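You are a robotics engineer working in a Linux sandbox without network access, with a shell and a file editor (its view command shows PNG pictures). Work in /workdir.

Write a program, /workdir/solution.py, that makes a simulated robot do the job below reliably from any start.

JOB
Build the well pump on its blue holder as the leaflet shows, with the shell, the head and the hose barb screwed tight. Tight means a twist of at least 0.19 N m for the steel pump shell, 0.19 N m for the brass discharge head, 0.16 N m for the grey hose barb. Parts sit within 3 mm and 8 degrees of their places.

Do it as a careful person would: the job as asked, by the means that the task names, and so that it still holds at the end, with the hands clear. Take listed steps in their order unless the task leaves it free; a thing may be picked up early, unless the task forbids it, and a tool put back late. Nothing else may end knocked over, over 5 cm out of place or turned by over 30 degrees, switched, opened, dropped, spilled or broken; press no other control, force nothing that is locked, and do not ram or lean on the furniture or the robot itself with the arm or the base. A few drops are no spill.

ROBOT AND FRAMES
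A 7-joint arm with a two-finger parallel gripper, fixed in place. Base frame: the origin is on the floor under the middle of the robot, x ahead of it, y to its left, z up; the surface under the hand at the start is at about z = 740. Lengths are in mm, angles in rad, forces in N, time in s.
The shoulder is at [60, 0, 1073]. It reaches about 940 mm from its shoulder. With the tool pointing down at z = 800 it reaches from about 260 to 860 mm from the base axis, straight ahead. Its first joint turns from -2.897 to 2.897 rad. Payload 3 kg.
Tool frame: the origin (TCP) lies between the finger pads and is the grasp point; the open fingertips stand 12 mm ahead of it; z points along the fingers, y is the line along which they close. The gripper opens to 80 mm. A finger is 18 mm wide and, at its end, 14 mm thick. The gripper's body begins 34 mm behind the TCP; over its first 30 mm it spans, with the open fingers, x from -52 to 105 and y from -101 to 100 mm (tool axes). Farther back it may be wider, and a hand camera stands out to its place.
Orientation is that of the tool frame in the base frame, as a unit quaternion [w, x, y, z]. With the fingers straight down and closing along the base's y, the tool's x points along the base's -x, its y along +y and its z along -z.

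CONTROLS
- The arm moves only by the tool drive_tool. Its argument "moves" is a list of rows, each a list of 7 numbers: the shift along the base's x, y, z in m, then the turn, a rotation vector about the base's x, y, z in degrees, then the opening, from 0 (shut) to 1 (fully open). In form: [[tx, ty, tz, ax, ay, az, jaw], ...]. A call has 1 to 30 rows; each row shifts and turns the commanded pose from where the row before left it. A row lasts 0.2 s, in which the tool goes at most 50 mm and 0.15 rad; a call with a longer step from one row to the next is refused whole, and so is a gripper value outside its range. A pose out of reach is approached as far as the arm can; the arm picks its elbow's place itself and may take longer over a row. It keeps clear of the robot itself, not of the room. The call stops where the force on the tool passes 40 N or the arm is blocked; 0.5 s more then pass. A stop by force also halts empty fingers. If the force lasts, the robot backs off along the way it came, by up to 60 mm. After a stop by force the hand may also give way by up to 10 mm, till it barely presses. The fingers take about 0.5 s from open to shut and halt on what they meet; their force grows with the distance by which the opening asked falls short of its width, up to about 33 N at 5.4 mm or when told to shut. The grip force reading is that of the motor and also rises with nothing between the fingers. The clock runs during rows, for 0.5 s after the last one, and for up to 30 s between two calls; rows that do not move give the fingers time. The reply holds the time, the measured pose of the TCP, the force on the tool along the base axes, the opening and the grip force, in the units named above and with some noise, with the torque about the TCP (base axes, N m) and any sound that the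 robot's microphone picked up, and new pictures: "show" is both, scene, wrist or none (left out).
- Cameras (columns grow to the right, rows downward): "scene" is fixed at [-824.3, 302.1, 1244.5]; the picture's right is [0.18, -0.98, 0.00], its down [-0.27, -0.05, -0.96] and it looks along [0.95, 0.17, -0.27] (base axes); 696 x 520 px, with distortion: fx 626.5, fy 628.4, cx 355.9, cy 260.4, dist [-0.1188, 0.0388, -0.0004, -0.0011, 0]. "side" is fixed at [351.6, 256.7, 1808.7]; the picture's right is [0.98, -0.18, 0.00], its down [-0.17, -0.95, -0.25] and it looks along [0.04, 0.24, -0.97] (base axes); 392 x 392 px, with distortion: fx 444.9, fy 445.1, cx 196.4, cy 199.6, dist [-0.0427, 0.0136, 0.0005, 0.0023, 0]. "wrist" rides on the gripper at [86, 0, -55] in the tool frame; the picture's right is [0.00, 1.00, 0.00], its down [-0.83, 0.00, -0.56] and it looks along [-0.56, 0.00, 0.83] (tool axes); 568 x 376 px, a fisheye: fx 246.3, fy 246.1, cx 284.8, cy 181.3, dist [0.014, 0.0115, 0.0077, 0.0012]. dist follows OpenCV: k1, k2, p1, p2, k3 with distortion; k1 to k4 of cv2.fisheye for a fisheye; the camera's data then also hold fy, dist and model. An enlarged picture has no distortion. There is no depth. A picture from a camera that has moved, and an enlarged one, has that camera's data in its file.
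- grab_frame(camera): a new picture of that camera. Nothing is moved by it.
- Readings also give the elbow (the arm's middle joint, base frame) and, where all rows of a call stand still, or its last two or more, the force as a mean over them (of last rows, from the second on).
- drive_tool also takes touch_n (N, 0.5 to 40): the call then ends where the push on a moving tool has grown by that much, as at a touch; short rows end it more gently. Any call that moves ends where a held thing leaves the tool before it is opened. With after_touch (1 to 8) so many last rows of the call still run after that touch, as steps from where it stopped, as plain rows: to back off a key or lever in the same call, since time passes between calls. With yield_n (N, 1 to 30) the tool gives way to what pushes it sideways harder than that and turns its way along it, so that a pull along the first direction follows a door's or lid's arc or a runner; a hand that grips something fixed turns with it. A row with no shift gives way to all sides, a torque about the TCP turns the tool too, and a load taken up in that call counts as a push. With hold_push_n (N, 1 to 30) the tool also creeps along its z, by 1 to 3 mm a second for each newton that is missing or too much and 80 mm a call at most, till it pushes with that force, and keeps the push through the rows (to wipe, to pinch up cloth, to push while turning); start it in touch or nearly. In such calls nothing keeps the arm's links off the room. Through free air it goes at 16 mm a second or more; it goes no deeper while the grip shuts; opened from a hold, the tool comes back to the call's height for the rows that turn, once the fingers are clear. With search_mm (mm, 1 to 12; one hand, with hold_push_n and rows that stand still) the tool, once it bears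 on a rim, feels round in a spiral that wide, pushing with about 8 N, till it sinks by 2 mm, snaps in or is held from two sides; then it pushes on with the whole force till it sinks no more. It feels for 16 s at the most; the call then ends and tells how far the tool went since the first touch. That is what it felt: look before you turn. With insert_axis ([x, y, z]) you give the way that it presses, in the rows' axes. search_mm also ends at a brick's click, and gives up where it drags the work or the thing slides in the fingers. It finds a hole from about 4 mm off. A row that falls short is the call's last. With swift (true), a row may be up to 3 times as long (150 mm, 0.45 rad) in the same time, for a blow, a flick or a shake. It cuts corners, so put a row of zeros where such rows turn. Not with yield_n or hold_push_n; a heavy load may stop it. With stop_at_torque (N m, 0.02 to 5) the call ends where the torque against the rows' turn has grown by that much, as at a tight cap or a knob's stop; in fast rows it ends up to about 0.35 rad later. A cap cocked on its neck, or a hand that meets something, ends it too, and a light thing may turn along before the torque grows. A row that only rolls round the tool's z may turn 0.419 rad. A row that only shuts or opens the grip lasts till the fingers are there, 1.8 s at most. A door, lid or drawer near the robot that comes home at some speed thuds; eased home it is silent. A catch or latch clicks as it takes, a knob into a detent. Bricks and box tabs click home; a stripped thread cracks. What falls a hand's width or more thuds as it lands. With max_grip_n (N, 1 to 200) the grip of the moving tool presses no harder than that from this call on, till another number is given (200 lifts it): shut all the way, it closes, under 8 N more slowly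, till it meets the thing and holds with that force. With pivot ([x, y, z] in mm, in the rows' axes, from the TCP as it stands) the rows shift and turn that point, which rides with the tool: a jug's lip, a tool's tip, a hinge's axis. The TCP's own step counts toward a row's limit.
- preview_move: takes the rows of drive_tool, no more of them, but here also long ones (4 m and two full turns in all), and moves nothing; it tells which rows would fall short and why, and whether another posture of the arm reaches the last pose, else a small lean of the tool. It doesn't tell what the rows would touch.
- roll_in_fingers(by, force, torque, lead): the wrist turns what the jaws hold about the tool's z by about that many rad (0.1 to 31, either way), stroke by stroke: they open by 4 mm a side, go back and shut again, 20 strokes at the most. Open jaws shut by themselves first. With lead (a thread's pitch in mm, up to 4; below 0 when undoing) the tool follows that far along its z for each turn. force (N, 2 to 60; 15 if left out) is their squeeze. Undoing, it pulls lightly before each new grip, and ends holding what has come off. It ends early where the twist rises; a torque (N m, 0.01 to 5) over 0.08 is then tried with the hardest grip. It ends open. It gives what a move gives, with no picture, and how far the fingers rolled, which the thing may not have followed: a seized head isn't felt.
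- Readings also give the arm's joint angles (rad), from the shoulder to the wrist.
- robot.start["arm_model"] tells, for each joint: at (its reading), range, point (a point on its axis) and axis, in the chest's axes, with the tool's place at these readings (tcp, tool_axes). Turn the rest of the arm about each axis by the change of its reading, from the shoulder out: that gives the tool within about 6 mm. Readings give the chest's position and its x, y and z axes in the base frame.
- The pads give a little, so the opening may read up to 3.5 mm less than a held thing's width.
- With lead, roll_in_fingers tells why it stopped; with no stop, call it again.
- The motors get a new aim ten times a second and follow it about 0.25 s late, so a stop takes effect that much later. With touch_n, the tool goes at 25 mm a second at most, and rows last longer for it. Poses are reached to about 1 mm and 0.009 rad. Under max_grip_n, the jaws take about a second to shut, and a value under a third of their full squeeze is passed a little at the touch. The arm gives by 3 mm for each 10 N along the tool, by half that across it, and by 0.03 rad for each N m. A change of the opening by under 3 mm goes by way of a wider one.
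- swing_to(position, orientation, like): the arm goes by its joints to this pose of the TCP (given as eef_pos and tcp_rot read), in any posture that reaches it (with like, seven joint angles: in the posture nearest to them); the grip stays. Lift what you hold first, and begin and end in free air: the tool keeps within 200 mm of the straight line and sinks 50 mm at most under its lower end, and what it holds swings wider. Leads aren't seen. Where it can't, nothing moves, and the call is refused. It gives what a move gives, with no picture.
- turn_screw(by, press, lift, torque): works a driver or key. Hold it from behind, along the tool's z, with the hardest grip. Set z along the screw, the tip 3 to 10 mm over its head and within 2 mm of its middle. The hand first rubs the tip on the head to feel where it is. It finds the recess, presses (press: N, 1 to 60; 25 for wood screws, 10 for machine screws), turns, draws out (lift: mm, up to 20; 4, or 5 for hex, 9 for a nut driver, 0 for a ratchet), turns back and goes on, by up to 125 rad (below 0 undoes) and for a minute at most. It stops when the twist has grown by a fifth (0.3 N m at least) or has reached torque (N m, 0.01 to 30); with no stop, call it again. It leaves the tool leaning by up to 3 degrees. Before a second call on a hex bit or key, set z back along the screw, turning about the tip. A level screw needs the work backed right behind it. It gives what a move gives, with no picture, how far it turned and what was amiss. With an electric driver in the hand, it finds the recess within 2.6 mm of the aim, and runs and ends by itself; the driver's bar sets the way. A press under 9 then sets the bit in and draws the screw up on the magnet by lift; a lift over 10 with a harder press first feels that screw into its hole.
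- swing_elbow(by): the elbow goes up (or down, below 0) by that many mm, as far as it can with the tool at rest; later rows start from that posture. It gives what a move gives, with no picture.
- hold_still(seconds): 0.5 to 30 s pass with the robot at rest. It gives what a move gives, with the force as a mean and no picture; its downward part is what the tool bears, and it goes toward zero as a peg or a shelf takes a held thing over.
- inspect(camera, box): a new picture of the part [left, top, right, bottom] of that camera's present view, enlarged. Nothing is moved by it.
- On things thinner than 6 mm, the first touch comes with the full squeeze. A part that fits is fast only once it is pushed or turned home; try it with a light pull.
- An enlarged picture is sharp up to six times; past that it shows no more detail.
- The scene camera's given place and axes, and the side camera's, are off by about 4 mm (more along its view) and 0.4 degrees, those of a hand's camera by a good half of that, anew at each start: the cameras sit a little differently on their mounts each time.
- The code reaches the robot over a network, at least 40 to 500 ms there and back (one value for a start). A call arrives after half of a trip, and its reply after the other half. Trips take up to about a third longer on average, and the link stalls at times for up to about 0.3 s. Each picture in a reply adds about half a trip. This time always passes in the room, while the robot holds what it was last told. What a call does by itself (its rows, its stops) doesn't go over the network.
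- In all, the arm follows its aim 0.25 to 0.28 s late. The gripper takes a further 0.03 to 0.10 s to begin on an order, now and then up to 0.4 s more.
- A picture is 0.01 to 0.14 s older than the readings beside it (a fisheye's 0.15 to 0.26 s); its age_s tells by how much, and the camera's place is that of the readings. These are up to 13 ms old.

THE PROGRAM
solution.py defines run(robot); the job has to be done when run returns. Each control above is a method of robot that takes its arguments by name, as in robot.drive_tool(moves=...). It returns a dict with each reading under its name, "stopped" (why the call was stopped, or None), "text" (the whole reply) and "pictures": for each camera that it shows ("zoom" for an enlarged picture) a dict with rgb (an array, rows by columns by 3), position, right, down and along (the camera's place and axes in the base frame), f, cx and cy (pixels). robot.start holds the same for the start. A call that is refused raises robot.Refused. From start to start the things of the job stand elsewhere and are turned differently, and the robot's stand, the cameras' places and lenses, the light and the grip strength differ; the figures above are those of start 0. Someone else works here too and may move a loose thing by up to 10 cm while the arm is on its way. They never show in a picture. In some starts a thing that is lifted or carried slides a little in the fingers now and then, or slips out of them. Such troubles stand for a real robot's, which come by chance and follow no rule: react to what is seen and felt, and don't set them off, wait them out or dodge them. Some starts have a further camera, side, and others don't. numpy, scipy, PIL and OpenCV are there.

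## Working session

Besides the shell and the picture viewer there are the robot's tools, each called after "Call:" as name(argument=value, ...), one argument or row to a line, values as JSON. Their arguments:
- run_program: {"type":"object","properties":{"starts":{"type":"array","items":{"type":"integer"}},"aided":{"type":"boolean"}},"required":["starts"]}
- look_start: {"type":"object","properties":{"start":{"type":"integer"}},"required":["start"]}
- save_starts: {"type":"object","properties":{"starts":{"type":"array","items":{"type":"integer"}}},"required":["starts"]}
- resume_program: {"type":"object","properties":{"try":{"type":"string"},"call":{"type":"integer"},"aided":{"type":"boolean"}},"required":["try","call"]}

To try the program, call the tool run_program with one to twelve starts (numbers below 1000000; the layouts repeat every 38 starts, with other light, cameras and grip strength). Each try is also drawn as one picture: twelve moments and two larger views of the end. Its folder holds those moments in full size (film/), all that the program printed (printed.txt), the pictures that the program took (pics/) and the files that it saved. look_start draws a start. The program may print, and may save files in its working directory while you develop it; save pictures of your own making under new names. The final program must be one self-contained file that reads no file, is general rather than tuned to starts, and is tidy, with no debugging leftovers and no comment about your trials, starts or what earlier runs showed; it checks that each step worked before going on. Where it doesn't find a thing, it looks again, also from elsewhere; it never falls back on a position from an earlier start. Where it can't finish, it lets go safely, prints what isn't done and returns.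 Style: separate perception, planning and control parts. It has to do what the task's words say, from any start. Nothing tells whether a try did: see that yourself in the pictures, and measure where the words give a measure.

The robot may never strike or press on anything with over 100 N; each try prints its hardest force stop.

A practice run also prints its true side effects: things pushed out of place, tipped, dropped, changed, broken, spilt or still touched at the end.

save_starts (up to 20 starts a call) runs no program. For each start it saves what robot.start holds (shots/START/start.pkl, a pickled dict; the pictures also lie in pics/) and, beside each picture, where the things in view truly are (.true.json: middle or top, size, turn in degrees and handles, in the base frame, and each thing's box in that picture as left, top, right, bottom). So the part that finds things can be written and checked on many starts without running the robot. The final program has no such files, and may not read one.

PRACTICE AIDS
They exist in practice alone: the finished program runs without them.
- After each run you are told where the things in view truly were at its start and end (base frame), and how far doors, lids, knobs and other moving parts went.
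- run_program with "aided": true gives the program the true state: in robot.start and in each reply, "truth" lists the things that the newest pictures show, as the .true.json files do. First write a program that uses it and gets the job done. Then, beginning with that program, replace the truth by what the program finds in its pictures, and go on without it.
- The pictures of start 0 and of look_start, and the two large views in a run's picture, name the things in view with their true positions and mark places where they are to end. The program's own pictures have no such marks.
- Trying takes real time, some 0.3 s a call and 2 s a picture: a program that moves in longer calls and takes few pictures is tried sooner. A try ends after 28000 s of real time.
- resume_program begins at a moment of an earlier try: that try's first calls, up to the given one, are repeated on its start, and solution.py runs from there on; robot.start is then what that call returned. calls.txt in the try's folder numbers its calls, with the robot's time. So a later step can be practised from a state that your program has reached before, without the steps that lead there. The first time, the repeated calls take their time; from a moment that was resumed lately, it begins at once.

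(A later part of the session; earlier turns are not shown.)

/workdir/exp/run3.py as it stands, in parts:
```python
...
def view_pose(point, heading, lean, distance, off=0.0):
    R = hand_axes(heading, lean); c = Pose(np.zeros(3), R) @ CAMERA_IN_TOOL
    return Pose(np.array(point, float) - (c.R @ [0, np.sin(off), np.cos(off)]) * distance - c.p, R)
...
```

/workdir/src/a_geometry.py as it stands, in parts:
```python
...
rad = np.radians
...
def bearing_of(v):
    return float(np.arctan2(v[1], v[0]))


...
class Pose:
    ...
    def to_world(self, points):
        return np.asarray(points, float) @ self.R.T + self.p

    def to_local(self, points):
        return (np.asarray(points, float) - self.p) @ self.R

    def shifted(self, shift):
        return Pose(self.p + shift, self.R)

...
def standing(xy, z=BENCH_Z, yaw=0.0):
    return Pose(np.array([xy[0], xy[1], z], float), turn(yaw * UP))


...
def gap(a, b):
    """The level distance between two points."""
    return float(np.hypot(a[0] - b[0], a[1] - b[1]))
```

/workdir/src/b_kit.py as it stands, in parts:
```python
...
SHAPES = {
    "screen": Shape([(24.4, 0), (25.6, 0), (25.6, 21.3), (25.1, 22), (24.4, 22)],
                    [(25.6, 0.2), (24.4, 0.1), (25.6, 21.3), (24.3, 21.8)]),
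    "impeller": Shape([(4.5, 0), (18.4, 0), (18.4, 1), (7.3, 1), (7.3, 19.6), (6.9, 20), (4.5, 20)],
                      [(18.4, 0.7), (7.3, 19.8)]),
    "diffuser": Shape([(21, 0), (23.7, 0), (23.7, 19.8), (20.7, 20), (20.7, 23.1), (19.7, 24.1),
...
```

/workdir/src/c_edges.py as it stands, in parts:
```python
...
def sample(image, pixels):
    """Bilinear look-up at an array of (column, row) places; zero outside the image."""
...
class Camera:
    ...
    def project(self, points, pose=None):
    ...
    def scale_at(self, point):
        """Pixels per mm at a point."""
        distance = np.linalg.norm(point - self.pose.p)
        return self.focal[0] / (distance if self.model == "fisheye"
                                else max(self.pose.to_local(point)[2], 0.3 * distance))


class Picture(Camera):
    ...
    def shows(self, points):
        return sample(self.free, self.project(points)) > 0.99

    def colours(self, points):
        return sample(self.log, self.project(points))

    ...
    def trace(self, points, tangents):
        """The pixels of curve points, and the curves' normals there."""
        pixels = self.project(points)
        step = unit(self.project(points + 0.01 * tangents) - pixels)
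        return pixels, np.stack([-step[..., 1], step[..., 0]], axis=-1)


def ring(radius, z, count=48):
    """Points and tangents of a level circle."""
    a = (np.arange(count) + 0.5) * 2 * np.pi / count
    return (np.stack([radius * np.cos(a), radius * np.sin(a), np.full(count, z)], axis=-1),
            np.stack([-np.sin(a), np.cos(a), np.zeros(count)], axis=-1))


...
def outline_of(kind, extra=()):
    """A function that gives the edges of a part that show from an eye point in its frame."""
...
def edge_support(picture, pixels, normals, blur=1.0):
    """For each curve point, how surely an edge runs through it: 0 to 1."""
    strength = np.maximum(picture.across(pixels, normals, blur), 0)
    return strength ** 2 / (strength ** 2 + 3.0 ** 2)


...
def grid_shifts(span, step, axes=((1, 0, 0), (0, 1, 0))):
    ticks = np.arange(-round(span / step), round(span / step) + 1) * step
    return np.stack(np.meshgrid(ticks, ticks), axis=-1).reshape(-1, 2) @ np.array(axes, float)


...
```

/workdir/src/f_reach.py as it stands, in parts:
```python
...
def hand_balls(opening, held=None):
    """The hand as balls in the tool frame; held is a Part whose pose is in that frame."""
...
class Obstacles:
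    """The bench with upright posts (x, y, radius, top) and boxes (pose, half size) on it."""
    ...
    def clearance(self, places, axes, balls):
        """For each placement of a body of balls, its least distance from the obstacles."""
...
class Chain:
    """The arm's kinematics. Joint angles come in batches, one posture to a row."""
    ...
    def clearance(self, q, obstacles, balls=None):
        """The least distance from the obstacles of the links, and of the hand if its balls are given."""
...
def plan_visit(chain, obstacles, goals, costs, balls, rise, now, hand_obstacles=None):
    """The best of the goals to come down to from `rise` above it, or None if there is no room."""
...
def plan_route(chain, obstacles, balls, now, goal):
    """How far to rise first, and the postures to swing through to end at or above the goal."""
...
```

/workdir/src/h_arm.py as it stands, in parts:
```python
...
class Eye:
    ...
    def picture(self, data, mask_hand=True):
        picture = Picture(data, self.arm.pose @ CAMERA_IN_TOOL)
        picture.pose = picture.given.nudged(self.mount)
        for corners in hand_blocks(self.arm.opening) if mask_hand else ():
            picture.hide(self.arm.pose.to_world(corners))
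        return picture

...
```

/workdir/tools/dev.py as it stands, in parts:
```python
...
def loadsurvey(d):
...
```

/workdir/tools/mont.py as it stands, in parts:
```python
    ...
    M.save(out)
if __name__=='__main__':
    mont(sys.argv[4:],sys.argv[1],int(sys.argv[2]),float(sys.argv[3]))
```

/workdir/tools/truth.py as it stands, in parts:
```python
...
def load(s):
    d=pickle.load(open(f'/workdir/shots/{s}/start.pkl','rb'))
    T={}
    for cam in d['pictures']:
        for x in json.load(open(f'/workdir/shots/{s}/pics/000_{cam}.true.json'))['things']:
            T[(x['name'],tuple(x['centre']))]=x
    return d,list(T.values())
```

Call:
run_program(
  starts=[2,3,4,6,7,8,9,11,12,13],
)

```text
start 2: the program ran to its end; ended at 35 s after 40 calls; force stops 0; side effects: none; picture: runs/020_start2/film.png
truly, at the start (base frame, mm): intake screen middle [331.0, 607.0, 751.0], turned -119.0 degrees; cream impeller middle [169.0, 343.0, 750.0], turned -76.0 degrees; black diffuser middle [226.0, 427.0, 752.0], turned -142.0 degrees; cream impeller middle [134.0, 467.0, 750.0], turned 148.0 degrees; black diffuser middle [-18.0, 408.0, 752.0], turned 109.0 degrees; cream impeller middle [167.0, 689.0, 750.0], turned 88.0 degrees; black diffuser middle [88.0, 558.0, 752.0], turned -12.0 degrees; cream impeller middle [260.0, 643.0, 750.0], turned 176.0 degrees; black diffuser middle [49.0, 630.0, 752.0], turned 0.0 degrees; green top bearing middle [477.0, 357.0, 750.0], turned -3.0 degrees; orange check poppet middle [101.0, 410.0, 752.0], turned 76.0 degrees; steel pump shell middle [487.0, 737.0, 794.0], turned 47.0 degrees; brass discharge head middle [324.0, 394.0, 762.0], turned 54.0 degrees; grey hose barb middle [350.0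, 475.0, 762.0], turned 151.0 degrees; well pump leaflet middle [220.0, 823.0, 873.0], turned -1.0 degrees
truly, at the end (base frame, mm): intake screen middle [331.0, 607.0, 751.0], turned -119.0 degrees; cream impeller middle [169.0, 343.0, 750.0], turned -76.0 degrees; black diffuser middle [226.0, 427.0, 752.0], turned -142.0 degrees; cream impeller middle [134.0, 467.0, 750.0], turned 148.0 degrees; black diffuser middle [-18.0, 408.0, 752.0], turned 109.0 degrees; cream impeller middle [167.0, 689.0, 750.0], turned 88.0 degrees; black diffuser middle [88.0, 558.0, 752.0], turned -12.0 degrees; cream impeller middle [260.0, 643.0, 750.0], turned 176.0 degrees; black diffuser middle [49.0, 630.0, 752.0], turned 0.0 degrees; green top bearing middle [477.0, 357.0, 750.0], turned -3.0 degrees; orange check poppet middle [101.0, 410.0, 752.0], turned 76.0 degrees; steel pump shell middle [487.0, 737.0, 794.0], turned 47.0 degrees; brass discharge head middle [324.0, 394.0, 762.0], turned 54.0 degrees; grey hose barb middle [350.0, 475.0, 762.0], turned 151.0 degrees; well pump leaflet middle [220.0, 823.0, 873.0], turned -1.0 degrees; yellow gasket carton middle [-200.0, 500.0, 749.0], turned 84.0 degrees
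0.79 [213.93 536.84 741.59] 0.71 [214.7  537.95 740.88] -0.001 0.74 [ 0.82 -0.29 -2.33  1.37  0.05 -4.6 ]

start 3: the program ran to its end; ended at 49 s after 40 calls; force stops 0; side effects: none; picture: runs/020_start3/film.png
truly, at the start (base frame, mm): intake screen middle [145.0, -421.0, 751.0], turned 73.0 degrees; cream impeller middle [76.0, -462.0, 750.0], turned -166.0 degrees; black diffuser middle [251.0, -342.0, 752.0], turned 101.0 degrees; cream impeller middle [275.0, -647.0, 750.0], turned 178.0 degrees; black diffuser middle [329.0, -446.0, 752.0], turned 109.0 degrees; cream impeller middle [247.0, -247.0, 750.0], turned -118.0 degrees; black diffuser middle [370.0, -366.0, 752.0], turned 15.0 degrees; cream impeller middle [170.0, -302.0, 750.0], turned -21.0 degrees; black diffuser middle [398.0, -493.0, 752.0], turned 53.0 degrees; green top bearing middle [169.0, -679.0, 750.0], turned 82.0 degrees; orange check poppet middle [127.0, -744.0, 752.0], turned -114.0 degrees; steel pump shell middle [45.0, -714.0, 794.0], turned 25.0 degrees; brass discharge head middle [21.0, -575.0, 762.0], turned -77.0 degrees; grey hose barb middle [249.0, -734.0, 762.0], turned -177.0 degrees
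truly, at the end (base frame, mm): intake screen middle [145.0, -421.0, 751.0], turned 73.0 degrees; cream impeller middle [76.0, -462.0, 750.0], turned -166.0 degrees; black diffuser middle [251.0, -342.0, 752.0], turned 101.0 degrees; cream impeller middle [275.0, -647.0, 750.0], turned 178.0 degrees; black diffuser middle [329.0, -446.0, 752.0], turned 109.0 degrees; cream impeller middle [247.0, -247.0, 750.0], turned -118.0 degrees; black diffuser middle [370.0, -366.0, 752.0], turned 15.0 degrees; cream impeller middle [170.0, -302.0, 750.0], turned -21.0 degrees; black diffuser middle [398.0, -493.0, 752.0], turned 53.0 degrees; green top bearing middle [169.0, -679.0, 750.0], turned 82.0 degrees; orange check poppet middle [127.0, -744.0, 752.0], turned -114.0 degrees; steel pump shell middle [45.0, -714.0, 794.0], turned 25.0 degrees; brass discharge head middle [21.0, -575.0, 762.0], turned -77.0 degrees; grey hose barb middle [249.0, -734.0, 762.0], turned -177.0 degrees; well pump leaflet middle [423.0, -794.0, 873.0], turned -130.0 degrees; yellow gasket carton middle [495.0, -212.0, 749.0], turned -51.0 degrees
0.82 [ 228.33 -531.43  742.75] 0.8 [ 228.41 -532.4   740.51] -2.357 0.75 [-1.17 -0.39  0.15  0.79  2.82  0.14]

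start 4: the program ran to its end; ended at 41 s after 40 calls; force stops 0; side effects: none; picture: runs/020_start4/film.png
truly, at the start (base frame, mm): intake screen middle [363.0, 448.0, 751.0], turned -161.0 degrees; cream impeller middle [89.0, 522.0, 750.0], turned 101.0 degrees; black diffuser middle [92.0, 670.0, 752.0], turned -153.0 degrees; cream impeller middle [269.0, 458.0, 750.0], turned -13.0 degrees; black diffuser middle [-5.0, 543.0, 752.0], turned -69.0 degrees; cream impeller middle [257.0, 725.0, 750.0], turned 158.0 degrees; black diffuser middle [0.0, 633.0, 752.0], turned 21.0 degrees; cream impeller middle [151.0, 784.0, 750.0], turned -32.0 degrees; black diffuser middle [-3.0, 716.0, 752.0], turned 59.0 degrees; green top bearing middle [300.0, 534.0, 750.0], turned 169.0 degrees; orange check poppet middle [428.0, 699.0, 752.0], turned -179.0 degrees; steel pump shell middle [406.0, 626.0, 794.0], turned 150.0 degrees; brass discharge head middle [420.0, 545.0, 762.0], turned 171.0 degrees; grey hose barb middle [334.0, 767.0, 762.0], turned 19.0 degrees
truly, at the end (base frame, mm): intake screen middle [363.0, 448.0, 751.0], turned -161.0 degrees; cream impeller middle [89.0, 522.0, 750.0], turned 101.0 degrees; black diffuser middle [92.0, 670.0, 752.0], turned -153.0 degrees; cream impeller middle [269.0, 458.0, 750.0], turned -13.0 degrees; black diffuser middle [-5.0, 543.0, 752.0], turned -69.0 degrees; cream impeller middle [257.0, 725.0, 750.0], turned 158.0 degrees; black diffuser middle [0.0, 633.0, 752.0], turned 21.0 degrees; cream impeller middle [151.0, 784.0, 750.0], turned -32.0 degrees; black diffuser middle [-3.0, 716.0, 752.0], turned 59.0 degrees; green top bearing middle [300.0, 534.0, 750.0], turned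 169.0 degrees; orange check poppet middle [428.0, 699.0, 752.0], turned -179.0 degrees; steel pump shell middle [406.0, 626.0, 794.0], turned 150.0 degrees; brass discharge head middle [420.0, 545.0, 762.0], turned 171.0 degrees; grey hose barb middle [334.0, 767.0, 762.0], turned 19.0 degrees; well pump leaflet middle [264.0, 962.0, 873.0], turned -1.0 degrees; yellow gasket carton middle [-200.0, 600.0, 749.0], turned 84.0 degrees
0.89 [211.42 639.13 743.53] 0.98 [214.95 638.1  740.8 ] -0.0 0.78 [ 3.83 -0.42  1.12  0.5   0.02 -0.81]

start 6: the program ran to its end; ended at 37 s after 40 calls; force stops 0; side effects: none; picture: runs/020_start6/film.png
truly, at the start (base frame, mm): intake screen middle [632.0, 279.0, 751.0], turned -61.0 degrees; cream impeller middle [311.0, 288.0, 750.0], turned -67.0 degrees; black diffuser middle [416.0, 327.0, 752.0], turned 11.0 degrees; cream impeller middle [525.0, 262.0, 750.0], turned 80.0 degrees; black diffuser middle [258.0, 386.0, 752.0], turned 101.0 degrees; cream impeller middle [350.0, 478.0, 750.0], turned -116.0 degrees; black diffuser middle [512.0, 585.0, 752.0], turned 57.0 degrees; cream impeller middle [571.0, 493.0, 750.0], turned -62.0 degrees; black diffuser middle [714.0, 379.0, 752.0], turned -114.0 degrees; green top bearing middle [574.0, 131.0, 750.0], turned -88.0 degrees; orange check poppet middle [694.0, 242.0, 752.0], turned -163.0 degrees; steel pump shell middle [449.0, 236.0, 794.0], turned -147.0 degrees; brass discharge head middle [794.0, 301.0, 762.0], turned -128.0 degrees; grey hose barb middle [462.0, 455.0, 762.0], turned 110.0 degrees
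truly, at the end (base frame, mm): intake screen middle [632.0, 279.0, 751.0], turned -61.0 degrees; cream impeller middle [311.0, 288.0, 750.0], turned -67.0 degrees; black diffuser middle [416.0, 327.0, 752.0], turned 11.0 degrees; cream impeller middle [525.0, 262.0, 750.0], turned 80.0 degrees; black diffuser middle [258.0, 386.0, 752.0], turned 101.0 degrees; cream impeller middle [350.0, 478.0, 750.0], turned -116.0 degrees; black diffuser middle [512.0, 585.0, 752.0], turned 57.0 degrees; cream impeller middle [571.0, 493.0, 750.0], turned -62.0 degrees; black diffuser middle [714.0, 379.0, 752.0], turned -114.0 degrees; green top bearing middle [574.0, 131.0, 750.0], turned -88.0 degrees; orange check poppet middle [694.0, 242.0, 752.0], turned -163.0 degrees; steel pump shell middle [449.0, 236.0, 794.0], turned -147.0 degrees; brass discharge head middle [794.0, 301.0, 762.0], turned -128.0 degrees; grey hose barb middle [462.0, 455.0, 762.0], turned 110.0 degrees; well pump leaflet middle [775.0, 600.0, 873.0], turned -48.0 degrees; yellow gasket carton middle [212.0, 636.0, 749.0], turned 39.0 degrees
0.88 [535.71 370.78 744.97] 0.88 [532.13 370.05 739.9 ] -0.786 0.81 [-2.48  1.69  4.11 -0.68  0.18  3.61]

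start 7: the program ran to its end; ended at 57 s after 41 calls; force stops 0; side effects: none; picture: runs/020_start7/film.png
truly, at the start (base frame, mm): intake screen middle [410.0, 660.0, 751.0], turned -80.0 degrees; cream impeller middle [-2.0, 771.0, 750.0], turned 169.0 degrees; black diffuser middle [24.0, 691.0, 752.0], turned 43.0 degrees; cream impeller middle [54.0, 467.0, 750.0], turned -62.0 degrees; black diffuser middle [71.0, 782.0, 752.0], turned -106.0 degrees; cream impeller middle [413.0, 795.0, 750.0], turned 152.0 degrees; black diffuser middle [104.0, 664.0, 752.0], turned 155.0 degrees; cream impeller middle [193.0, 738.0, 750.0], turned -101.0 degrees; black diffuser middle [93.0, 551.0, 752.0], turned -163.0 degrees; green top bearing middle [203.0, 524.0, 750.0], turned -72.0 degrees; orange check poppet middle [499.0, 470.0, 752.0], turned -94.0 degrees; steel pump shell middle [316.0, 500.0, 794.0], turned 116.0 degrees; brass discharge head middle [524.0, 674.0, 762.0], turned -65.0 degrees; grey hose barb middle [311.0, 707.0, 762.0], turned 22.0 degrees
truly, at the end (base frame, mm): intake screen middle [410.0, 660.0, 751.0], turned -80.0 degrees; cream impeller middle [-2.0, 771.0, 750.0], turned 169.0 degrees; black diffuser middle [24.0, 691.0, 752.0], turned 43.0 degrees; cream impeller middle [54.0, 467.0, 750.0], turned -62.0 degrees; black diffuser middle [71.0, 782.0, 752.0], turned -106.0 degrees; cream impeller middle [413.0, 795.0, 750.0], turned 152.0 degrees; black diffuser middle [104.0, 664.0, 752.0], turned 155.0 degrees; cream impeller middle [193.0, 738.0, 750.0], turned -101.0 degrees; black diffuser middle [93.0, 551.0, 752.0], turned -163.0 degrees; green top bearing middle [203.0, 524.0, 750.0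], turned -72.0 degrees; orange check poppet middle [499.0, 470.0, 752.0], turned -94.0 degrees; steel pump shell middle [316.0, 500.0, 794.0], turned 116.0 degrees; brass discharge head middle [524.0, 674.0, 762.0], turned -65.0 degrees; grey hose barb middle [311.0, 707.0, 762.0], turned 22.0 degrees; well pump leaflet middle [268.0, 962.0, 873.0], turned 3.0 degrees; yellow gasket carton middle [-200.0, 600.0, 749.0], turned 84.0 degrees
0.61 [213.15 636.49 733.98] 0.87 [215.15 637.96 740.35] -0.002 0.79 [ 1.29 -1.55 -0.04  0.38 -0.72 -3.21]

start 8: the program ran to its end; ended at 32 s after 40 calls; force stops 0; side effects: none; picture: runs/020_start8/film.png
truly, at the start (base frame, mm): intake screen middle [530.0, -47.0, 751.0], turned 143.0 degrees; cream impeller middle [634.0, -48.0, 750.0], turned -29.0 degrees; black diffuser middle [343.0, 110.0, 752.0], turned 145.0 degrees; cream impeller middle [419.0, 56.0, 750.0], turned 116.0 degrees; black diffuser middle [447.0, 159.0, 752.0], turned 56.0 degrees; cream impeller middle [561.0, 294.0, 750.0], turned -52.0 degrees; black diffuser middle [436.0, 275.0, 752.0], turned -120.0 degrees; cream impeller middle [495.0, 81.0, 750.0], turned 168.0 degrees; black diffuser middle [733.0, 222.0, 752.0], turned -142.0 degrees; green top bearing middle [742.0, -148.0, 750.0], turned 141.0 degrees; orange check poppet middle [580.0, 213.0, 752.0], turned 12.0 degrees; steel pump shell middle [724.0, 21.0, 794.0], turned -61.0 degrees; brass discharge head middle [871.0, -13.0, 762.0], turned 157.0 degrees; grey hose barb middle [674.0, -114.0, 762.0], turned 14.0 degrees
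truly, at the end (base frame, mm): intake screen middle [530.0, -47.0, 751.0], turned 143.0 degrees; cream impeller middle [634.0, -48.0, 750.0], turned -29.0 degrees; black diffuser middle [343.0, 110.0, 752.0], turned 145.0 degrees; cream impeller middle [419.0, 56.0, 750.0], turned 116.0 degrees; black diffuser middle [447.0, 159.0, 752.0], turned 56.0 degrees; cream impeller middle [561.0, 294.0, 750.0], turned -52.0 degrees; black diffuser middle [436.0, 275.0, 752.0], turned -120.0 degrees; cream impeller middle [495.0, 81.0, 750.0], turned 168.0 degrees; black diffuser middle [733.0, 222.0, 752.0], turned -142.0 degrees; green top bearing middle [742.0, -148.0, 750.0], turned 141.0 degrees; orange check poppet middle [580.0, 213.0, 752.0], turned 12.0 degrees; steel pump shell middle [724.0, 21.0, 794.0], turned -61.0 degrees; brass discharge head middle [871.0, -13.0, 762.0], turned 157.0 degrees; grey hose barb middle [674.0, -114.0, 762.0], turned 14.0 degrees; well pump leaflet middle [903.0, 344.0, 873.0], turned -46.0 degrees; yellow gasket carton middle [318.0, 389.0, 749.0], turned 39.0 degrees
0.88 [638.24 123.52 740.55] 0.95 [638.45 122.62 740.7 ] -0.783 0.8 [ 0.6   1.57 -2.04  2.25  0.59 -0.63]

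start 9: the program ran to its end; ended at 51 s after 40 calls; force stops 0; side effects: none; picture: runs/020_start9/film.png
truly, at the start (base frame, mm): intake screen middle [379.0, 379.0, 751.0], turned -157.0 degrees; cream impeller middle [386.0, 298.0, 750.0], turned 16.0 degrees; black diffuser middle [208.0, 490.0, 752.0], turned -69.0 degrees; cream impeller middle [413.0, 654.0, 750.0], turned 157.0 degrees; black diffuser middle [205.0, 393.0, 752.0], turned 55.0 degrees; cream impeller middle [502.0, 392.0, 750.0], turned -114.0 degrees; black diffuser middle [88.0, 611.0, 752.0], turned -119.0 degrees; cream impeller middle [292.0, 381.0, 750.0], turned -147.0 degrees; black diffuser middle [234.0, 673.0, 752.0], turned -57.0 degrees; green top bearing middle [507.0, 323.0, 750.0], turned -166.0 degrees; orange check poppet middle [398.0, 579.0, 752.0], turned 48.0 degrees; steel pump shell middle [669.0, 651.0, 794.0], turned 4.0 degrees; brass discharge head middle [672.0, 459.0, 762.0], turned -48.0 degrees; grey hose barb middle [510.0, 508.0, 762.0], turned -121.0 degrees
truly, at the end (base frame, mm): intake screen middle [379.0, 379.0, 751.0], turned -157.0 degrees; cream impeller middle [386.0, 298.0, 750.0], turned 16.0 degrees; black diffuser middle [208.0, 490.0, 752.0], turned -69.0 degrees; cream impeller middle [413.0, 654.0, 750.0], turned 157.0 degrees; black diffuser middle [205.0, 393.0, 752.0], turned 55.0 degrees; cream impeller middle [502.0, 392.0, 750.0], turned -114.0 degrees; black diffuser middle [88.0, 611.0, 752.0], turned -119.0 degrees; cream impeller middle [292.0, 381.0, 750.0], turned -147.0 degrees; black diffuser middle [234.0, 673.0, 752.0], turned -57.0 degrees; green top bearing middle [507.0, 323.0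, 750.0], turned -166.0 degrees; orange check poppet middle [398.0, 579.0, 752.0], turned 48.0 degrees; steel pump shell middle [669.0, 651.0, 794.0], turned 4.0 degrees; brass discharge head middle [672.0, 459.0, 762.0], turned -48.0 degrees; grey hose barb middle [510.0, 508.0, 762.0], turned -121.0 degrees; well pump leaflet middle [406.0, 831.0, 873.0], turned 0.0 degrees; yellow gasket carton middle [-50.0, 450.0, 749.0], turned 84.0 degrees
0.89 [363.39 484.45 736.09] 0.93 [365.17 488.14 740.08] 0.0 0.78 [-1.49 -1.46 -6.73  2.14  1.66  0.62]

start 11: the program crashed; ended at 4 s after 1 calls; force stops 0; side effects: none; picture: runs/020_start11/film.png
truly, at the start (base frame, mm): intake screen middle [377.0, 575.0, 751.0], turned 65.0 degrees; cream impeller middle [168.0, 793.0, 750.0], turned -35.0 degrees; black diffuser middle [-81.0, 527.0, 752.0], turned 125.0 degrees; cream impeller middle [8.0, 629.0, 750.0], turned -70.0 degrees; black diffuser middle [240.0, 499.0, 752.0], turned -82.0 degrees; cream impeller middle [123.0, 455.0, 750.0], turned 33.0 degrees; black diffuser middle [66.0, 542.0, 752.0], turned -106.0 degrees; cream impeller middle [56.0, 742.0, 750.0], turned -149.0 degrees; black diffuser middle [-76.0, 735.0, 752.0], turned -135.0 degrees; green top bearing middle [314.0, 762.0, 750.0], turned 42.0 degrees; orange check poppet middle [280.0, 613.0, 752.0], turned -131.0 degrees; steel pump shell middle [480.0, 769.0, 794.0], turned 92.0 degrees; brass discharge head middle [465.0, 680.0, 762.0], turned 34.0 degrees; grey hose barb middle [391.0, 487.0, 762.0], turned 43.0 degrees
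truly, at the end (base frame, mm): intake screen middle [377.0, 575.0, 751.0], turned 65.0 degrees; cream impeller middle [168.0, 793.0, 750.0], turned -35.0 degrees; black diffuser middle [-81.0, 527.0, 752.0], turned 125.0 degrees; cream impeller middle [8.0, 629.0, 750.0], turned -70.0 degrees; black diffuser middle [240.0, 499.0, 752.0], turned -82.0 degrees; cream impeller middle [123.0, 455.0, 750.0], turned 33.0 degrees; black diffuser middle [66.0, 542.0, 752.0], turned -106.0 degrees; cream impeller middle [56.0, 742.0, 750.0], turned -149.0 degrees; black diffuser middle [-76.0, 735.0, 752.0], turned -135.0 degrees; green top bearing middle [314.0, 762.0, 750.0], turned 42.0 degrees; orange check poppet middle [280.0, 613.0, 752.0], turned -131.0 degrees; steel pump shell middle [480.0, 769.0, 794.0], turned 92.0 degrees; brass discharge head middle [465.0, 680.0, 762.0], turned 34.0 degrees; grey hose barb middle [391.0, 487.0, 762.0], turned 43.0 degrees
Traceback (most recent call last):
  File "solution.py", line 888, in run
    g=gs[0][1]; go(g,bearing_of(g-c.shoulder),(20,30,40),430,O,B,rad(-14))
                ~~^^^^^^^^^^^^^^^^^^^^^^^^^^^^^^^^^^^^^^^^^^^^^^^^^^^^^^^^
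  File "solution.py", line 887, in go
    travel(a,c,O,B,v); a.drive(a.aim); return True
    ~~~~~~^^^^^^^^^^^
  File "solution.py", line 874, in travel
    if r[0]: a.rise(r[0])
             ~~~~~~^^^^^^
  File "solution.py", line 804, in rise
    self.move(self.aim.shifted(height * UP), **options)
    ~~~~~~~~~^^^^^^^^^^^^^^^^^^^^^^^^^^^^^^^^^^^^^^^^^^
  File "solution.py", line 801, in move
    raise Setback("the hand was stopped on its way")
<run_path>.Setback: the hand was stopped on its way

start 12: the program ran to its end; ended at 38 s after 40 calls; force stops 0; side effects: none; picture: runs/020_start12/film.png
truly, at the start (base frame, mm): intake screen middle [458.0, 56.0, 751.0], turned 178.0 degrees; cream impeller middle [227.0, 236.0, 750.0], turned -40.0 degrees; black diffuser middle [291.0, 264.0, 752.0], turned -41.0 degrees; cream impeller middle [180.0, 330.0, 750.0], turned -55.0 degrees; black diffuser middle [330.0, 348.0, 752.0], turned -158.0 degrees; cream impeller middle [391.0, 309.0, 750.0], turned -73.0 degrees; black diffuser middle [488.0, 491.0, 752.0], turned 13.0 degrees; cream impeller middle [590.0, 393.0, 750.0], turned 17.0 degrees; black diffuser middle [437.0, 404.0, 752.0], turned 2.0 degrees; green top bearing middle [322.0, 139.0, 750.0], turned 45.0 degrees; orange check poppet middle [574.0, 210.0, 752.0], turned -148.0 degrees; steel pump shell middle [650.0, 75.0, 794.0], turned 67.0 degrees; brass discharge head middle [361.0, 209.0, 762.0], turned 74.0 degrees; grey hose barb middle [725.0, 218.0, 762.0], turned -24.0 degrees; yellow gasket carton middle [177.0, 530.0, 749.0], turned 39.0 degrees; green lubricant tin middle [243.0, 596.0, 749.0], turned -37.0 degrees
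truly, at the end (base frame, mm): intake screen middle [458.0, 56.0, 751.0], turned 178.0 degrees; cream impeller middle [227.0, 236.0, 750.0], turned -40.0 degrees; black diffuser middle [291.0, 264.0, 752.0], turned -41.0 degrees; cream impeller middle [180.0, 330.0, 750.0], turned -55.0 degrees; black diffuser middle [330.0, 348.0, 752.0], turned -158.0 degrees; cream impeller middle [391.0, 309.0, 750.0], turned -73.0 degrees; black diffuser middle [488.0, 491.0, 752.0], turned 13.0 degrees; cream impeller middle [590.0, 393.0, 750.0], turned 17.0 degrees; black diffuser middle [437.0, 404.0, 752.0], turned 2.0 degrees; green top bearing middle [322.0, 139.0, 750.0], turned 45.0 degrees; orange check poppet middle [574.0, 210.0, 752.0], turned -148.0 degrees; steel pump shell middle [650.0, 75.0, 794.0], turned 67.0 degrees; brass discharge head middle [361.0, 209.0, 762.0], turned 74.0 degrees; grey hose barb middle [725.0, 218.0, 762.0], turned -24.0 degrees; well pump leaflet middle [676.0, 541.0, 873.0], turned -49.0 degrees; yellow gasket carton middle [177.0, 530.0, 749.0], turned 39.0 degrees
0.63 [499.22 262.2  738.32] 0.91 [497.   263.99 740.18] -0.786 0.78 [-1.04  1.4   5.52  2.82 -3.08  2.84]

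start 13: the program crashed; ended at 4 s after 1 calls; force stops 0; side effects: none; picture: runs/020_start13/film.png
truly, at the start (base frame, mm): intake screen middle [453.0, 687.0, 751.0], turned 13.0 degrees; cream impeller middle [11.0, 453.0, 750.0], turned -149.0 degrees; black diffuser middle [119.0, 375.0, 752.0], turned -93.0 degrees; cream impeller middle [330.0, 490.0, 750.0], turned -70.0 degrees; black diffuser middle [119.0, 452.0, 752.0], turned 125.0 degrees; cream impeller middle [277.0, 712.0, 750.0], turned -41.0 degrees; black diffuser middle [34.0, 533.0, 752.0], turned -80.0 degrees; cream impeller middle [93.0, 673.0, 750.0], turned -166.0 degrees; black diffuser middle [2.0, 685.0, 752.0], turned -112.0 degrees; green top bearing middle [350.0, 420.0, 750.0], turned -104.0 degrees; orange check poppet middle [99.0, 563.0, 752.0], turned -113.0 degrees; steel pump shell middle [433.0, 421.0, 794.0], turned -142.0 degrees; brass discharge head middle [367.0, 591.0, 762.0], turned -141.0 degrees; grey hose barb middle [222.0, 442.0, 762.0], turned 34.0 degrees
truly, at the end (base frame, mm): intake screen middle [453.0, 687.0, 751.0], turned 13.0 degrees; cream impeller middle [11.0, 453.0, 750.0], turned -149.0 degrees; black diffuser middle [119.0, 375.0, 752.0], turned -93.0 degrees; cream impeller middle [330.0, 490.0, 750.0], turned -70.0 degrees; black diffuser middle [119.0, 452.0, 752.0], turned 125.0 degrees; cream impeller middle [277.0, 712.0, 750.0], turned -41.0 degrees; black diffuser middle [34.0, 533.0, 752.0], turned -80.0 degrees; cream impeller middle [93.0, 673.0, 750.0], turned -166.0 degrees; black diffuser middle [2.0, 685.0, 752.0], turned -112.0 degrees; green top bearing middle [350.0, 420.0, 750.0],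 turned -104.0 degrees; orange check poppet middle [99.0, 563.0, 752.0], turned -113.0 degrees; steel pump shell middle [433.0, 421.0, 794.0], turned -142.0 degrees; brass discharge head middle [367.0, 591.0, 762.0], turned -141.0 degrees; grey hose barb middle [222.0, 442.0, 762.0], turned 34.0 degrees
Traceback (most recent call last):
  File "solution.py", line 888, in run
    g=gs[0][1]; go(g,bearing_of(g-c.shoulder),(20,30,40),430,O,B,rad(-14))
                ~~^^^^^^^^^^^^^^^^^^^^^^^^^^^^^^^^^^^^^^^^^^^^^^^^^^^^^^^^
  File "solution.py", line 887, in go
    travel(a,c,O,B,v); a.drive(a.aim); return True
    ~~~~~~^^^^^^^^^^^
  File "solution.py", line 874, in travel
    if r[0]: a.rise(r[0])
             ~~~~~~^^^^^^
  File "solution.py", line 804, in rise
    self.move(self.aim.shifted(height * UP), **options)
    ~~~~~~~~~^^^^^^^^^^^^^^^^^^^^^^^^^^^^^^^^^^^^^^^^^^
  File "solution.py", line 801, in move
    raise Setback("the hand was stopped on its way")
<run_path>.Setback: the hand was stopped on its way
```

```bash
cd /workdir; cat runs/020_start11/calls.txt; cat > /tmp/t.py <<'EOF'
exec(open('/workdir/tools/dev.py').read())
exec(open('/workdir/exp/run3.py').read())
HS=pickle.load(open('/workdir/tools/holders.pkl','rb'))
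for s in range(38):
    st=pickle.load(open(f'/workdir/shots/{s}/start.pkl','rb')); c=Chain(st); q=np.array(st['joint angles'])
    O=Obstacles([],[(standing((0,0)),np.array([1500,1500,275.]))]); B=hand_balls(80)
    g=np.array([*HS[s][0],740.]); hd=bearing_of(g-c.shoulder)
    opts=[(dh,l) for dh in (0,-15,15,-30,30,-50,50) for l in (20,30,40)]
    v=plan_visit(c,O,[view_pose(g,hd+rad(dh),rad(l),430,rad(-14)) for dh,l in opts],[abs(dh)/50+abs(l-20)/20 for dh,l in opts],B,0,q)
    r=plan_route(c,O,B,q,v.posture_above)
    print(s,np.round(st['eef_pos']),q.round(1),'cl',c.clearance(q[None],O,B).round(),c.clearance(q[None],O).round(),r and (r[0],len(r[1])))
EOF
python /tmp/t.py
```

```text
1 3.9 s drive_tool
0 [  56.  413. 1175.] [ 1.1 -0.5  0.4  2.3  0.2  1.3  1.4] cl [20.] [20.] (0, 1)
1 [ 158.  350. 1129.] [ 1.3 -0.6  0.   2.5  0.   1.2  1.3] cl [40.] [40.] (0, 1)
2 [ 158.  498. 1095.] [ 1.4 -0.1  0.   2.2  0.   1.1  1.4] cl [40.] [40.] (0, 1)
3 [ 250. -380. 1192.] [-1.1 -0.4 -0.   2.2 -0.   1.4 -1.1] cl [40.] [40.] (0, 1)
4 [ 305.  332. 1185.] [ 0.9 -0.5  0.   2.2  0.   1.4  0.9] cl [40.] [40.] (0, 1)
5 [ 369. -120. 1171.] [-0.2 -0.7 -0.1  2.5 -0.1  1.4 -0.3] cl [21.] [21.] (0, 1)
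6 [ 259.  410. 1156.] [ 1.2 -0.3 -0.1  2.2 -0.   1.3  1.1] cl [40.] [40.] (0, 1)
7 [ -10.  400. 1192.] [ 1.  -0.6  0.5  2.2  0.3  1.4  1.5] cl [-38.] [-38.] (300, 1)
8 [ 497. -180. 1163.] [-0.1 -0.3 -0.3  2.1 -0.1  1.3 -0.3] cl [40.] [40.] (0, 1)
9 [ 289.  445. 1173.] [ 1.1 -0.2  0.   2.   0.   1.3  1.1] cl [40.] [40.] (0, 1)
10 [ 402.   84. 1117.] [ 0.2 -0.7  0.   2.6  0.   1.2  0.2] cl [40.] [40.] (0, 1)
11 [ -86.  478. 1178.] [ 1.2 -0.2  0.6  2.   0.1  1.3  1.8] cl [-17.] [-17.] (240, 1)
12 [ 300.  433. 1107.] [ 1.  -0.2  0.   2.2  0.   1.1  1.1] cl [40.] [40.] (0, 1)
13 [ -88.  497. 1185.] [ 0.9 -0.2  0.8  1.9  0.2  1.4  1.7] cl [-13.] [-13.] (180, 1)
14 [ 383.  396. 1116.] [ 0.9 -0.1  0.   2.1  0.   1.2  0.9] cl [40.] [40.] (0, 1)
15 [ 389.   26. 1141.] [ 0.1 -0.7 -0.   2.6 -0.   1.3  0.1] cl [40.] [40.] (0, 1)
16 [ 415.  336. 1123.] [ 0.7 -0.2  0.   2.2  0.   1.2  0.8] cl [40.] [40.] (0, 1)
17 [ 478.   85. 1134.] [ 0.2 -0.4  0.   2.3  0.   1.2  0.2] cl [40.] [40.] (0, 1)
18 [ 154.  371. 1177.] [ 1.3 -0.6  0.   2.3  0.   1.4  1.3] cl [40.] [40.] (0, 1)
19 [ 449.  198. 1163.] [ 0.4 -0.4  0.   2.2  0.   1.3  0.5] cl [40.] [40.] (0, 1)
20 [ 501.  127. 1161.] [ 0.3 -0.3  0.   2.2  0.   1.3  0.3] cl [40.] [40.] (0, 1)
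21 [ 207.  429. 1105.] [ 1.2 -0.3  0.   2.3  0.   1.1  1.2] cl [40.] [40.] (0, 1)
22 [ 252.  500. 1169.] [ 1.2 -0.1  0.   1.9  0.   1.3  1.2] cl [40.] [40.] (0, 1)
23 [ 384.  196. 1148.] [ 0.5 -0.6  0.   2.4  0.   1.3  0.5] cl [40.] [40.] (0, 1)
24 [ 286. -316. 1120.] [-0.5 -0.6 -0.4  2.5 -0.2  1.2 -0.8] cl [32.] [32.] (0, 1)
25 [ 291.  389. 1166.] [ 1.  -0.3  0.   2.2  0.   1.3  1. ] cl [40.] [40.] (0, 1)
26 [  42.  458. 1156.] [ 1.  -0.4  0.5  2.2  0.2  1.3  1.4] cl [25.] [25.] (0, 1)
27 [ 265.  406. 1142.] [ 1.3 -0.3 -0.2  2.2 -0.1  1.2  1.2] cl [40.] [40.] (0, 1)
28 [ 254.  418. 1150.] [ 1.3 -0.3 -0.2  2.2 -0.1  1.3  1.2] cl [40.] [40.] (0, 1)
29 [ 181.  443. 1128.] [ 1.3 -0.3  0.   2.3  0.   1.2  1.3] cl [40.] [40.] (0, 1)
30 [ 276.  398. 1155.] [ 1.1 -0.3  0.   2.2  0.   1.3  1.1] cl [40.] [40.] (0, 1)
31 [  23.  490. 1187.] [ 0.8 -0.3  0.7  2.   0.2  1.4  1.5] cl [23.] [23.] (0, 1)
32 [ 260. -392. 1163.] [-1.1 -0.4 -0.   2.2 -0.   1.3 -1.1] cl [40.] [40.] (0, 1)
33 [   1.  432. 1172.] [ 1.  -0.5  0.6  2.2  0.3  1.4  1.5] cl [-19.] [-19.] (240, 1)
34 [ 327.  418. 1160.] [ 1.  -0.2  0.   2.1  0.   1.3  1. ] cl [40.] [40.] (0, 1)
35 [  83.  375. 1165.] [ 1.3 -0.6  0.2  2.4  0.1  1.3  1.4] cl [40.] [40.] (0, 1)
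36 [ 164.  365. 1133.] [ 1.2 -0.6  0.   2.5  0.   1.2  1.3] cl [40.] [40.] (0, 1)
37 [ 504.  215. 1153.] [ 0.4 -0.2  0.   2.1  0.   1.3  0.4] cl [40.] [40.] (0, 1)
```

```bash
cd /workdir; cat > /tmp/det.py <<'EOF'
exec(open('/workdir/tools/dev.py').read())
sys.path.insert(0,'/workdir/tools'); import truth
KIT={"screen":1,"impeller":4,"diffuser":4,"bearing":1,"shell":1,"head":1,"poppet":1,"barb":1}
FACE={"screen":(12,0),"impeller":(12,3),"diffuser":(15,24),"bearing":(17,10),"shell":(15,108),"head":(13,44),"poppet":(3,24),"barb":(15,16)}
def rim_maps(picture, centre, half):
    spots = grid_shifts(half, 1.0).reshape(2*half+1, -1, 3) + centre
    pixels = picture.project(spots)
    flat = cv2.GaussianBlur(sample(cv2.GaussianBlur(picture.log,(0,0),0.4*picture.scale_at(centre)), pixels), (0, 0), 0.8)
    free = cv2.erode(sample(picture.free, pixels), np.ones((5, 5))) > 0.99
    gx, gy = cv2.Sobel(flat, -1, 1, 0), cv2.Sobel(flat, -1, 0, 1)
    xx, yy, xy = (gx * gx).sum(-1), (gy * gy).sum(-1), (gx * gy).sum(-1)
    weight = free / (xx + yy + 9 * np.percentile((xx + yy)[free], 35) + 1e-3)
    fields = ((xx - yy) * weight).astype(np.float32), (2 * xy * weight).astype(np.float32)
    eye = picture.pose.p - spots[0, 0]
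    def rim(radius, z):
        grow = eye[2] / (eye[2] - z); n=int(radius*grow)+2
        y, x = np.mgrid[-n:n+1, -n:n+1]
        band = (1 - np.abs(np.hypot(x, y) - radius * grow)).clip(0); a = 2 * np.arctan2(y, x)
        resp = sum(cv2.filter2D(f, -1, (band * k(a) / band.sum()).astype(np.float32)) for f, k in zip(fields, (np.cos, np.sin)))
        return cv2.warpAffine(resp, np.c_[grow * np.eye(2), (1 - grow) * eye[:2]], resp.shape[::-1], flags=cv2.INTER_LINEAR | cv2.WARP_INVERSE_MAP)
    return spots, {kind: np.mean([rim(*r) for r in SHAPES[kind].rims], axis=0) for kind in KIT}
def proposals(picture,H):
    ray=picture.pose.R@np.r_[(picture.size/2-picture.centre)/picture.focal,1]; centre=picture.pose.p+ray*(H.p[2]-picture.pose.p[2])/ray[2]
    spots,maps=rim_maps(picture,centre,230); out=[]
    for kind,m in maps.items():
        peaks=(m>=cv2.dilate(m,np.ones((15,15))))&(m>0.2)
        o=np.argsort(-m[peaks])[:KIT[kind]+2]
        out+=[(kind,p,s) for p,s in zip(spots[peaks][o],m[peaks][o])]
    return out
def judge(p,kind,place):
    pose=standing(place,place[2]); ol=outline_of(kind); pts,tan=ol(pose.to_local(p.pose.p)); seen=p.shows(pose.to_world(pts))
    if seen.mean()<.8: return None
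    W=pose.to_world(pts[seen]); px,n=p.trace(W,tan[seen]); sh=grid_shifts(2,.67)
    sup=edge_support(p,p.project(W[None]+sh[:,None]),n,1.0).mean(1); b=sup.argmax(); pose=pose.shifted(sh[b])
    around=pose.to_world(np.concatenate([ring(r,0,24)[0] for r in (35,45,60)])); around=around[p.shows(around)]
    col=np.median(p.colours(pose.to_world(ring(*FACE[kind],16)[0])),0)-np.median(p.colours(around),0)
    return sup[b],pose.p,np.array([col.mean(),col[0]-col[2],col[1]-(col[0]+col[2])/2])
if __name__=='__main__':
  R=[]
  for d in sorted(glob.glob('/workdir/runs/0[12][90]_*/survey.pkl')):
    d=os.path.dirname(d); s=int(d.split('start')[1]); H,P,L=loadsurvey(d); _,T=truth.load(s%38); t=time.time()
    tiles={k:p for k,p in P.items() if k.startswith('tile')}
    C=sorted([c for p in tiles.values() for c in proposals(p,H)],key=lambda c:-c[2]); t1=time.time()-t; U=[]
    for c in C:
        if gap(c[1],H.p)>70 and not any(u[0]==c[0] and gap(u[1],c[1])<4 for u in U): U.append(c)
    found=0
    for kind,pl,sc in U:
        J={}
        for k,p in tiles.items():
            j=judge(p,kind,pl)
            if j and (k[4] not in J or j[0]>J[k[4]][0]): J[k[4]]=j
        if not J: continue
        near=min(T,key=lambda x:gap(x['centre'],pl)); dd=gap(near['centre'],pl); true=truth.kind(near['name'])==kind and dd<3.5; found+=true
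        R.append(dict(s=s,kind=kind,pl=H.to_local(pl),sc=sc,J=list(J.values()),true=true,near=near['name'],dd=dd,err=np.mean([j[1][:2] for j in J.values()],0)-near['centre'][:2]))
    print(s,len(U),found,round(t1,1),round(time.time()-t,1))
  pickle.dump(R,open('/tmp/R.pkl','wb'))
EOF
python /tmp/det.py; cat > /tmp/t.py <<'EOF'
import pickle,numpy as np
np.set_printoptions(precision=2,suppress=True,linewidth=200)
R=pickle.load(open('/tmp/R.pkl','rb'))
for k in ['screen','impeller','diffuser','bearing','poppet','shell','head','barb']:
    T=[r for r in R if r['kind']==k and r['true']]; F=[r for r in R if r['kind']==k and not r['true']]
    sc=lambda r:np.mean(sorted([j[0] for j in r['J']])[-2:])
    col=np.array([j[2] for r in T for j in r['J'] if j[0]>.35])
    print(k,len(T),'prop',min(r['sc'] for r in T).round(2),'score',np.sort([sc(r) for r in T])[[0,1,2,-1]],'view',np.sort([j[0] for r in T for j in r['J']])[:5],'err',np.abs([r['err'] for r in T]).max().round(1),'col',col.min(0),np.median(col,0),col.max(0))
    for r in sorted(F,key=lambda r:-sc(r))[:5]: print('     ',r['s'],r['pl'][:2].round(),round(sc(r),2),len(r['J']),r['near'],round(r['dd']),np.mean([j[2] for j in r['J']],0))
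EOF
python /tmp/t.py
```

```text
0 263 15 11.6 20.5
1 258 14 11.9 21.0
5 232 14 10.9 18.5
12 257 15 10.7 18.8
2 280 14 10.8 20.4
3 229 14 11.7 19.7
4 241 14 10.6 18.5
6 247 15 12.4 21.6
7 229 15 11.8 20.0
8 232 15 13.0 21.4
9 243 14 13.1 22.0
screen 15 prop 0.76 score [0.87 0.87 0.89 0.94] view [0.73 0.78 0.81 0.82 0.82] err 1.7 col [-0.33 -0.04 -0.01] [-0.11 -0.01 -0.  ] [0.   0.01 0.01]
      8 [-249.  -35.] 0.95 1 black diffuser 2 [-0.32  0.04 -0.02]
      7 [-192.   51.] 0.92 2 black diffuser 2 [-0.53  0.   -0.01]
      12 [-143.   56.] 0.91 3 black diffuser 2 [-0.73 -0.01 -0.03]
      7 [-113.   25.] 0.91 3 black diffuser 2 [-0.66 -0.01 -0.02]
      2 [113.  69.] 0.9 3 intake screen 4 [-0.12 -0.01 -0.01]
impeller 45 prop 0.52 score [0.68 0.77 0.78 0.95] view [0.54 0.67 0.7  0.72 0.73] err 1.7 col [-0.59 -0.04  0.01] [-0.04  0.18  0.03] [0.16 0.24 0.06]
      5 [ -48. -129.] 0.87 1 brass discharge head 5 [-0.57  0.89  0.2 ]
      9 [190. 286.] 0.79 1 steel pump shell 168 [0.06 0.32 0.02]
      3 [ 176. -121.] 0.78 3 brass discharge head 5 [-0.58  0.88  0.22]
      3 [144.  60.] 0.75 3 green top bearing 2 [-0.44 -0.13  0.49]
      3 [222.  81.] 0.75 3 orange check poppet 3 [-0.62  0.37  0.02]
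diffuser 44 prop 0.74 score [0.9  0.9  0.9  0.96] view [0.8  0.84 0.85 0.89 0.89] err 1.9 col [-0.86 -0.06 -0.04] [-0.69 -0.   -0.03] [-0.27  0.05 -0.01]
      8 [-411.   54.] 0.92 1 black diffuser 183 [-0.03 -0.79  0.6 ]
      12 [-410.   52.] 0.91 1 green lubricant tin 5 [ 0.03 -0.73  0.59]
      5 [ -50. -126.] 0.89 1 brass discharge head 5 [-0.52  0.88  0.2 ]
      9 [311. -31.] 0.88 2 brass discharge head 4 [-0.28  0.87  0.21]
      6 [-411.   53.] 0.88 2 cream impeller 231 [-0.08 -0.71  0.57]
bearing 11 prop 0.73 score [0.87 0.88 0.91 0.98] view [0.84 0.84 0.86 0.87 0.87] err 1.5 col [-0.42 -0.17  0.16] [-0.33 -0.12  0.41] [-0.07 -0.05  0.57]
      5 [ -48. -129.] 0.91 1 brass discharge head 5 [-0.35  0.85  0.19]
      3 [ 176. -121.] 0.85 3 brass discharge head 5 [-0.52  0.84  0.2 ]
      8 [267.  72.] 0.85 2 brass discharge head 8 [-0.13  0.36  0.1 ]
      2 [-170.   91.] 0.83 3 black diffuser 4 [-0.69 -0.01 -0.02]
      8 [-251.  -35.] 0.83 1 black diffuser 0 [-0.32  0.05 -0.02]
poppet 11 prop 0.72 score [0.89 0.91 0.92 0.98] view [0.87 0.9  0.91 0.91 0.92] err 1.9 col [-0.46  0.61 -0.13] [-0.23  1.33  0.01] [-0.01  1.55  0.1 ]
      3 [142.  62.] 0.9 3 green top bearing 4 [-1.33 -0.18  0.67]
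      5 [282. -94.] 0.89 3 green top bearing 0 [-1.61 -0.12  0.59]
      3 [146.  61.] 0.88 3 green top bearing 1 [-1.19 -0.14  0.6 ]
      6 [ 198. -138.] 0.88 3 green top bearing 1 [-1.83 -0.09  0.57]
      4 [  85. -104.] 0.88 3 green top bearing 0 [-1.4  -0.07  0.41]
shell 11 prop 0.56 score [0.89 0.9  0.91 0.95] view [0.8  0.85 0.85 0.87 0.87] err 1.1 col [-0.99 -0.01 -0.03] [-0.75  0.06  0.  ] [-0.49  0.22  0.03]
      8 [258.  63.] 0.66 1 brass discharge head 6 [ 0.09  0.02 -0.  ]
      7 [201.  21.] 0.55 3 intake screen 6 [-0.28  0.26  0.07]
      7 [191.  25.] 0.53 3 intake screen 4 [-0.21  0.27  0.07]
      7 [307.  35.] 0.52 2 brass discharge head 2 [-0.14  0.09  0.01]
      1 [ -52. -109.] 0.52 1 black diffuser 42 [-0.81  0.   -0.02]
head 11 prop 0.81 score [0.91 0.93 0.93 0.97] view [0.88 0.88 0.88 0.88 0.9 ] err 1.6 col [-0.46 -0.09 -0.  ] [-0.12  0.79  0.18] [0.4  0.86 0.2 ]
      2 [ 114. -143.] 0.8 3 brass discharge head 5 [-0.14  0.64  0.18]
      12 [-156.  151.] 0.76 3 black diffuser 12 [-0.59 -0.02 -0.02]
      4 [-210.   -8.] 0.76 2 black diffuser 5 [-0.51  0.01 -0.02]
      12 [-142.   56.] 0.75 3 black diffuser 1 [-0.45  0.01 -0.02]
      4 [-122.   30.] 0.75 3 black diffuser 2 [-0.47  0.01 -0.01]
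barb 11 prop 0.61 score [0.76 0.77 0.8  0.87] view [0.58 0.71 0.72 0.75 0.76] err 1.4 col [-0.46 -0.08 -0.04] [-0.22 -0.06 -0.03] [-0.08  0.01 -0.01]
      5 [ -43. -124.] 0.86 1 brass discharge head 2 [-0.56  0.89  0.21]
      9 [302. -31.] 0.83 2 brass discharge head 5 [-0.37  0.81  0.19]
      1 [253. -13.] 0.82 3 brass discharge head 2 [-0.41  0.78  0.21]
      4 [205. -93.] 0.82 3 brass discharge head 0 [-0.64  0.84  0.2 ]
      1 [248. -17.] 0.81 3 brass discharge head 5 [-0.42  0.75  0.2 ]
```

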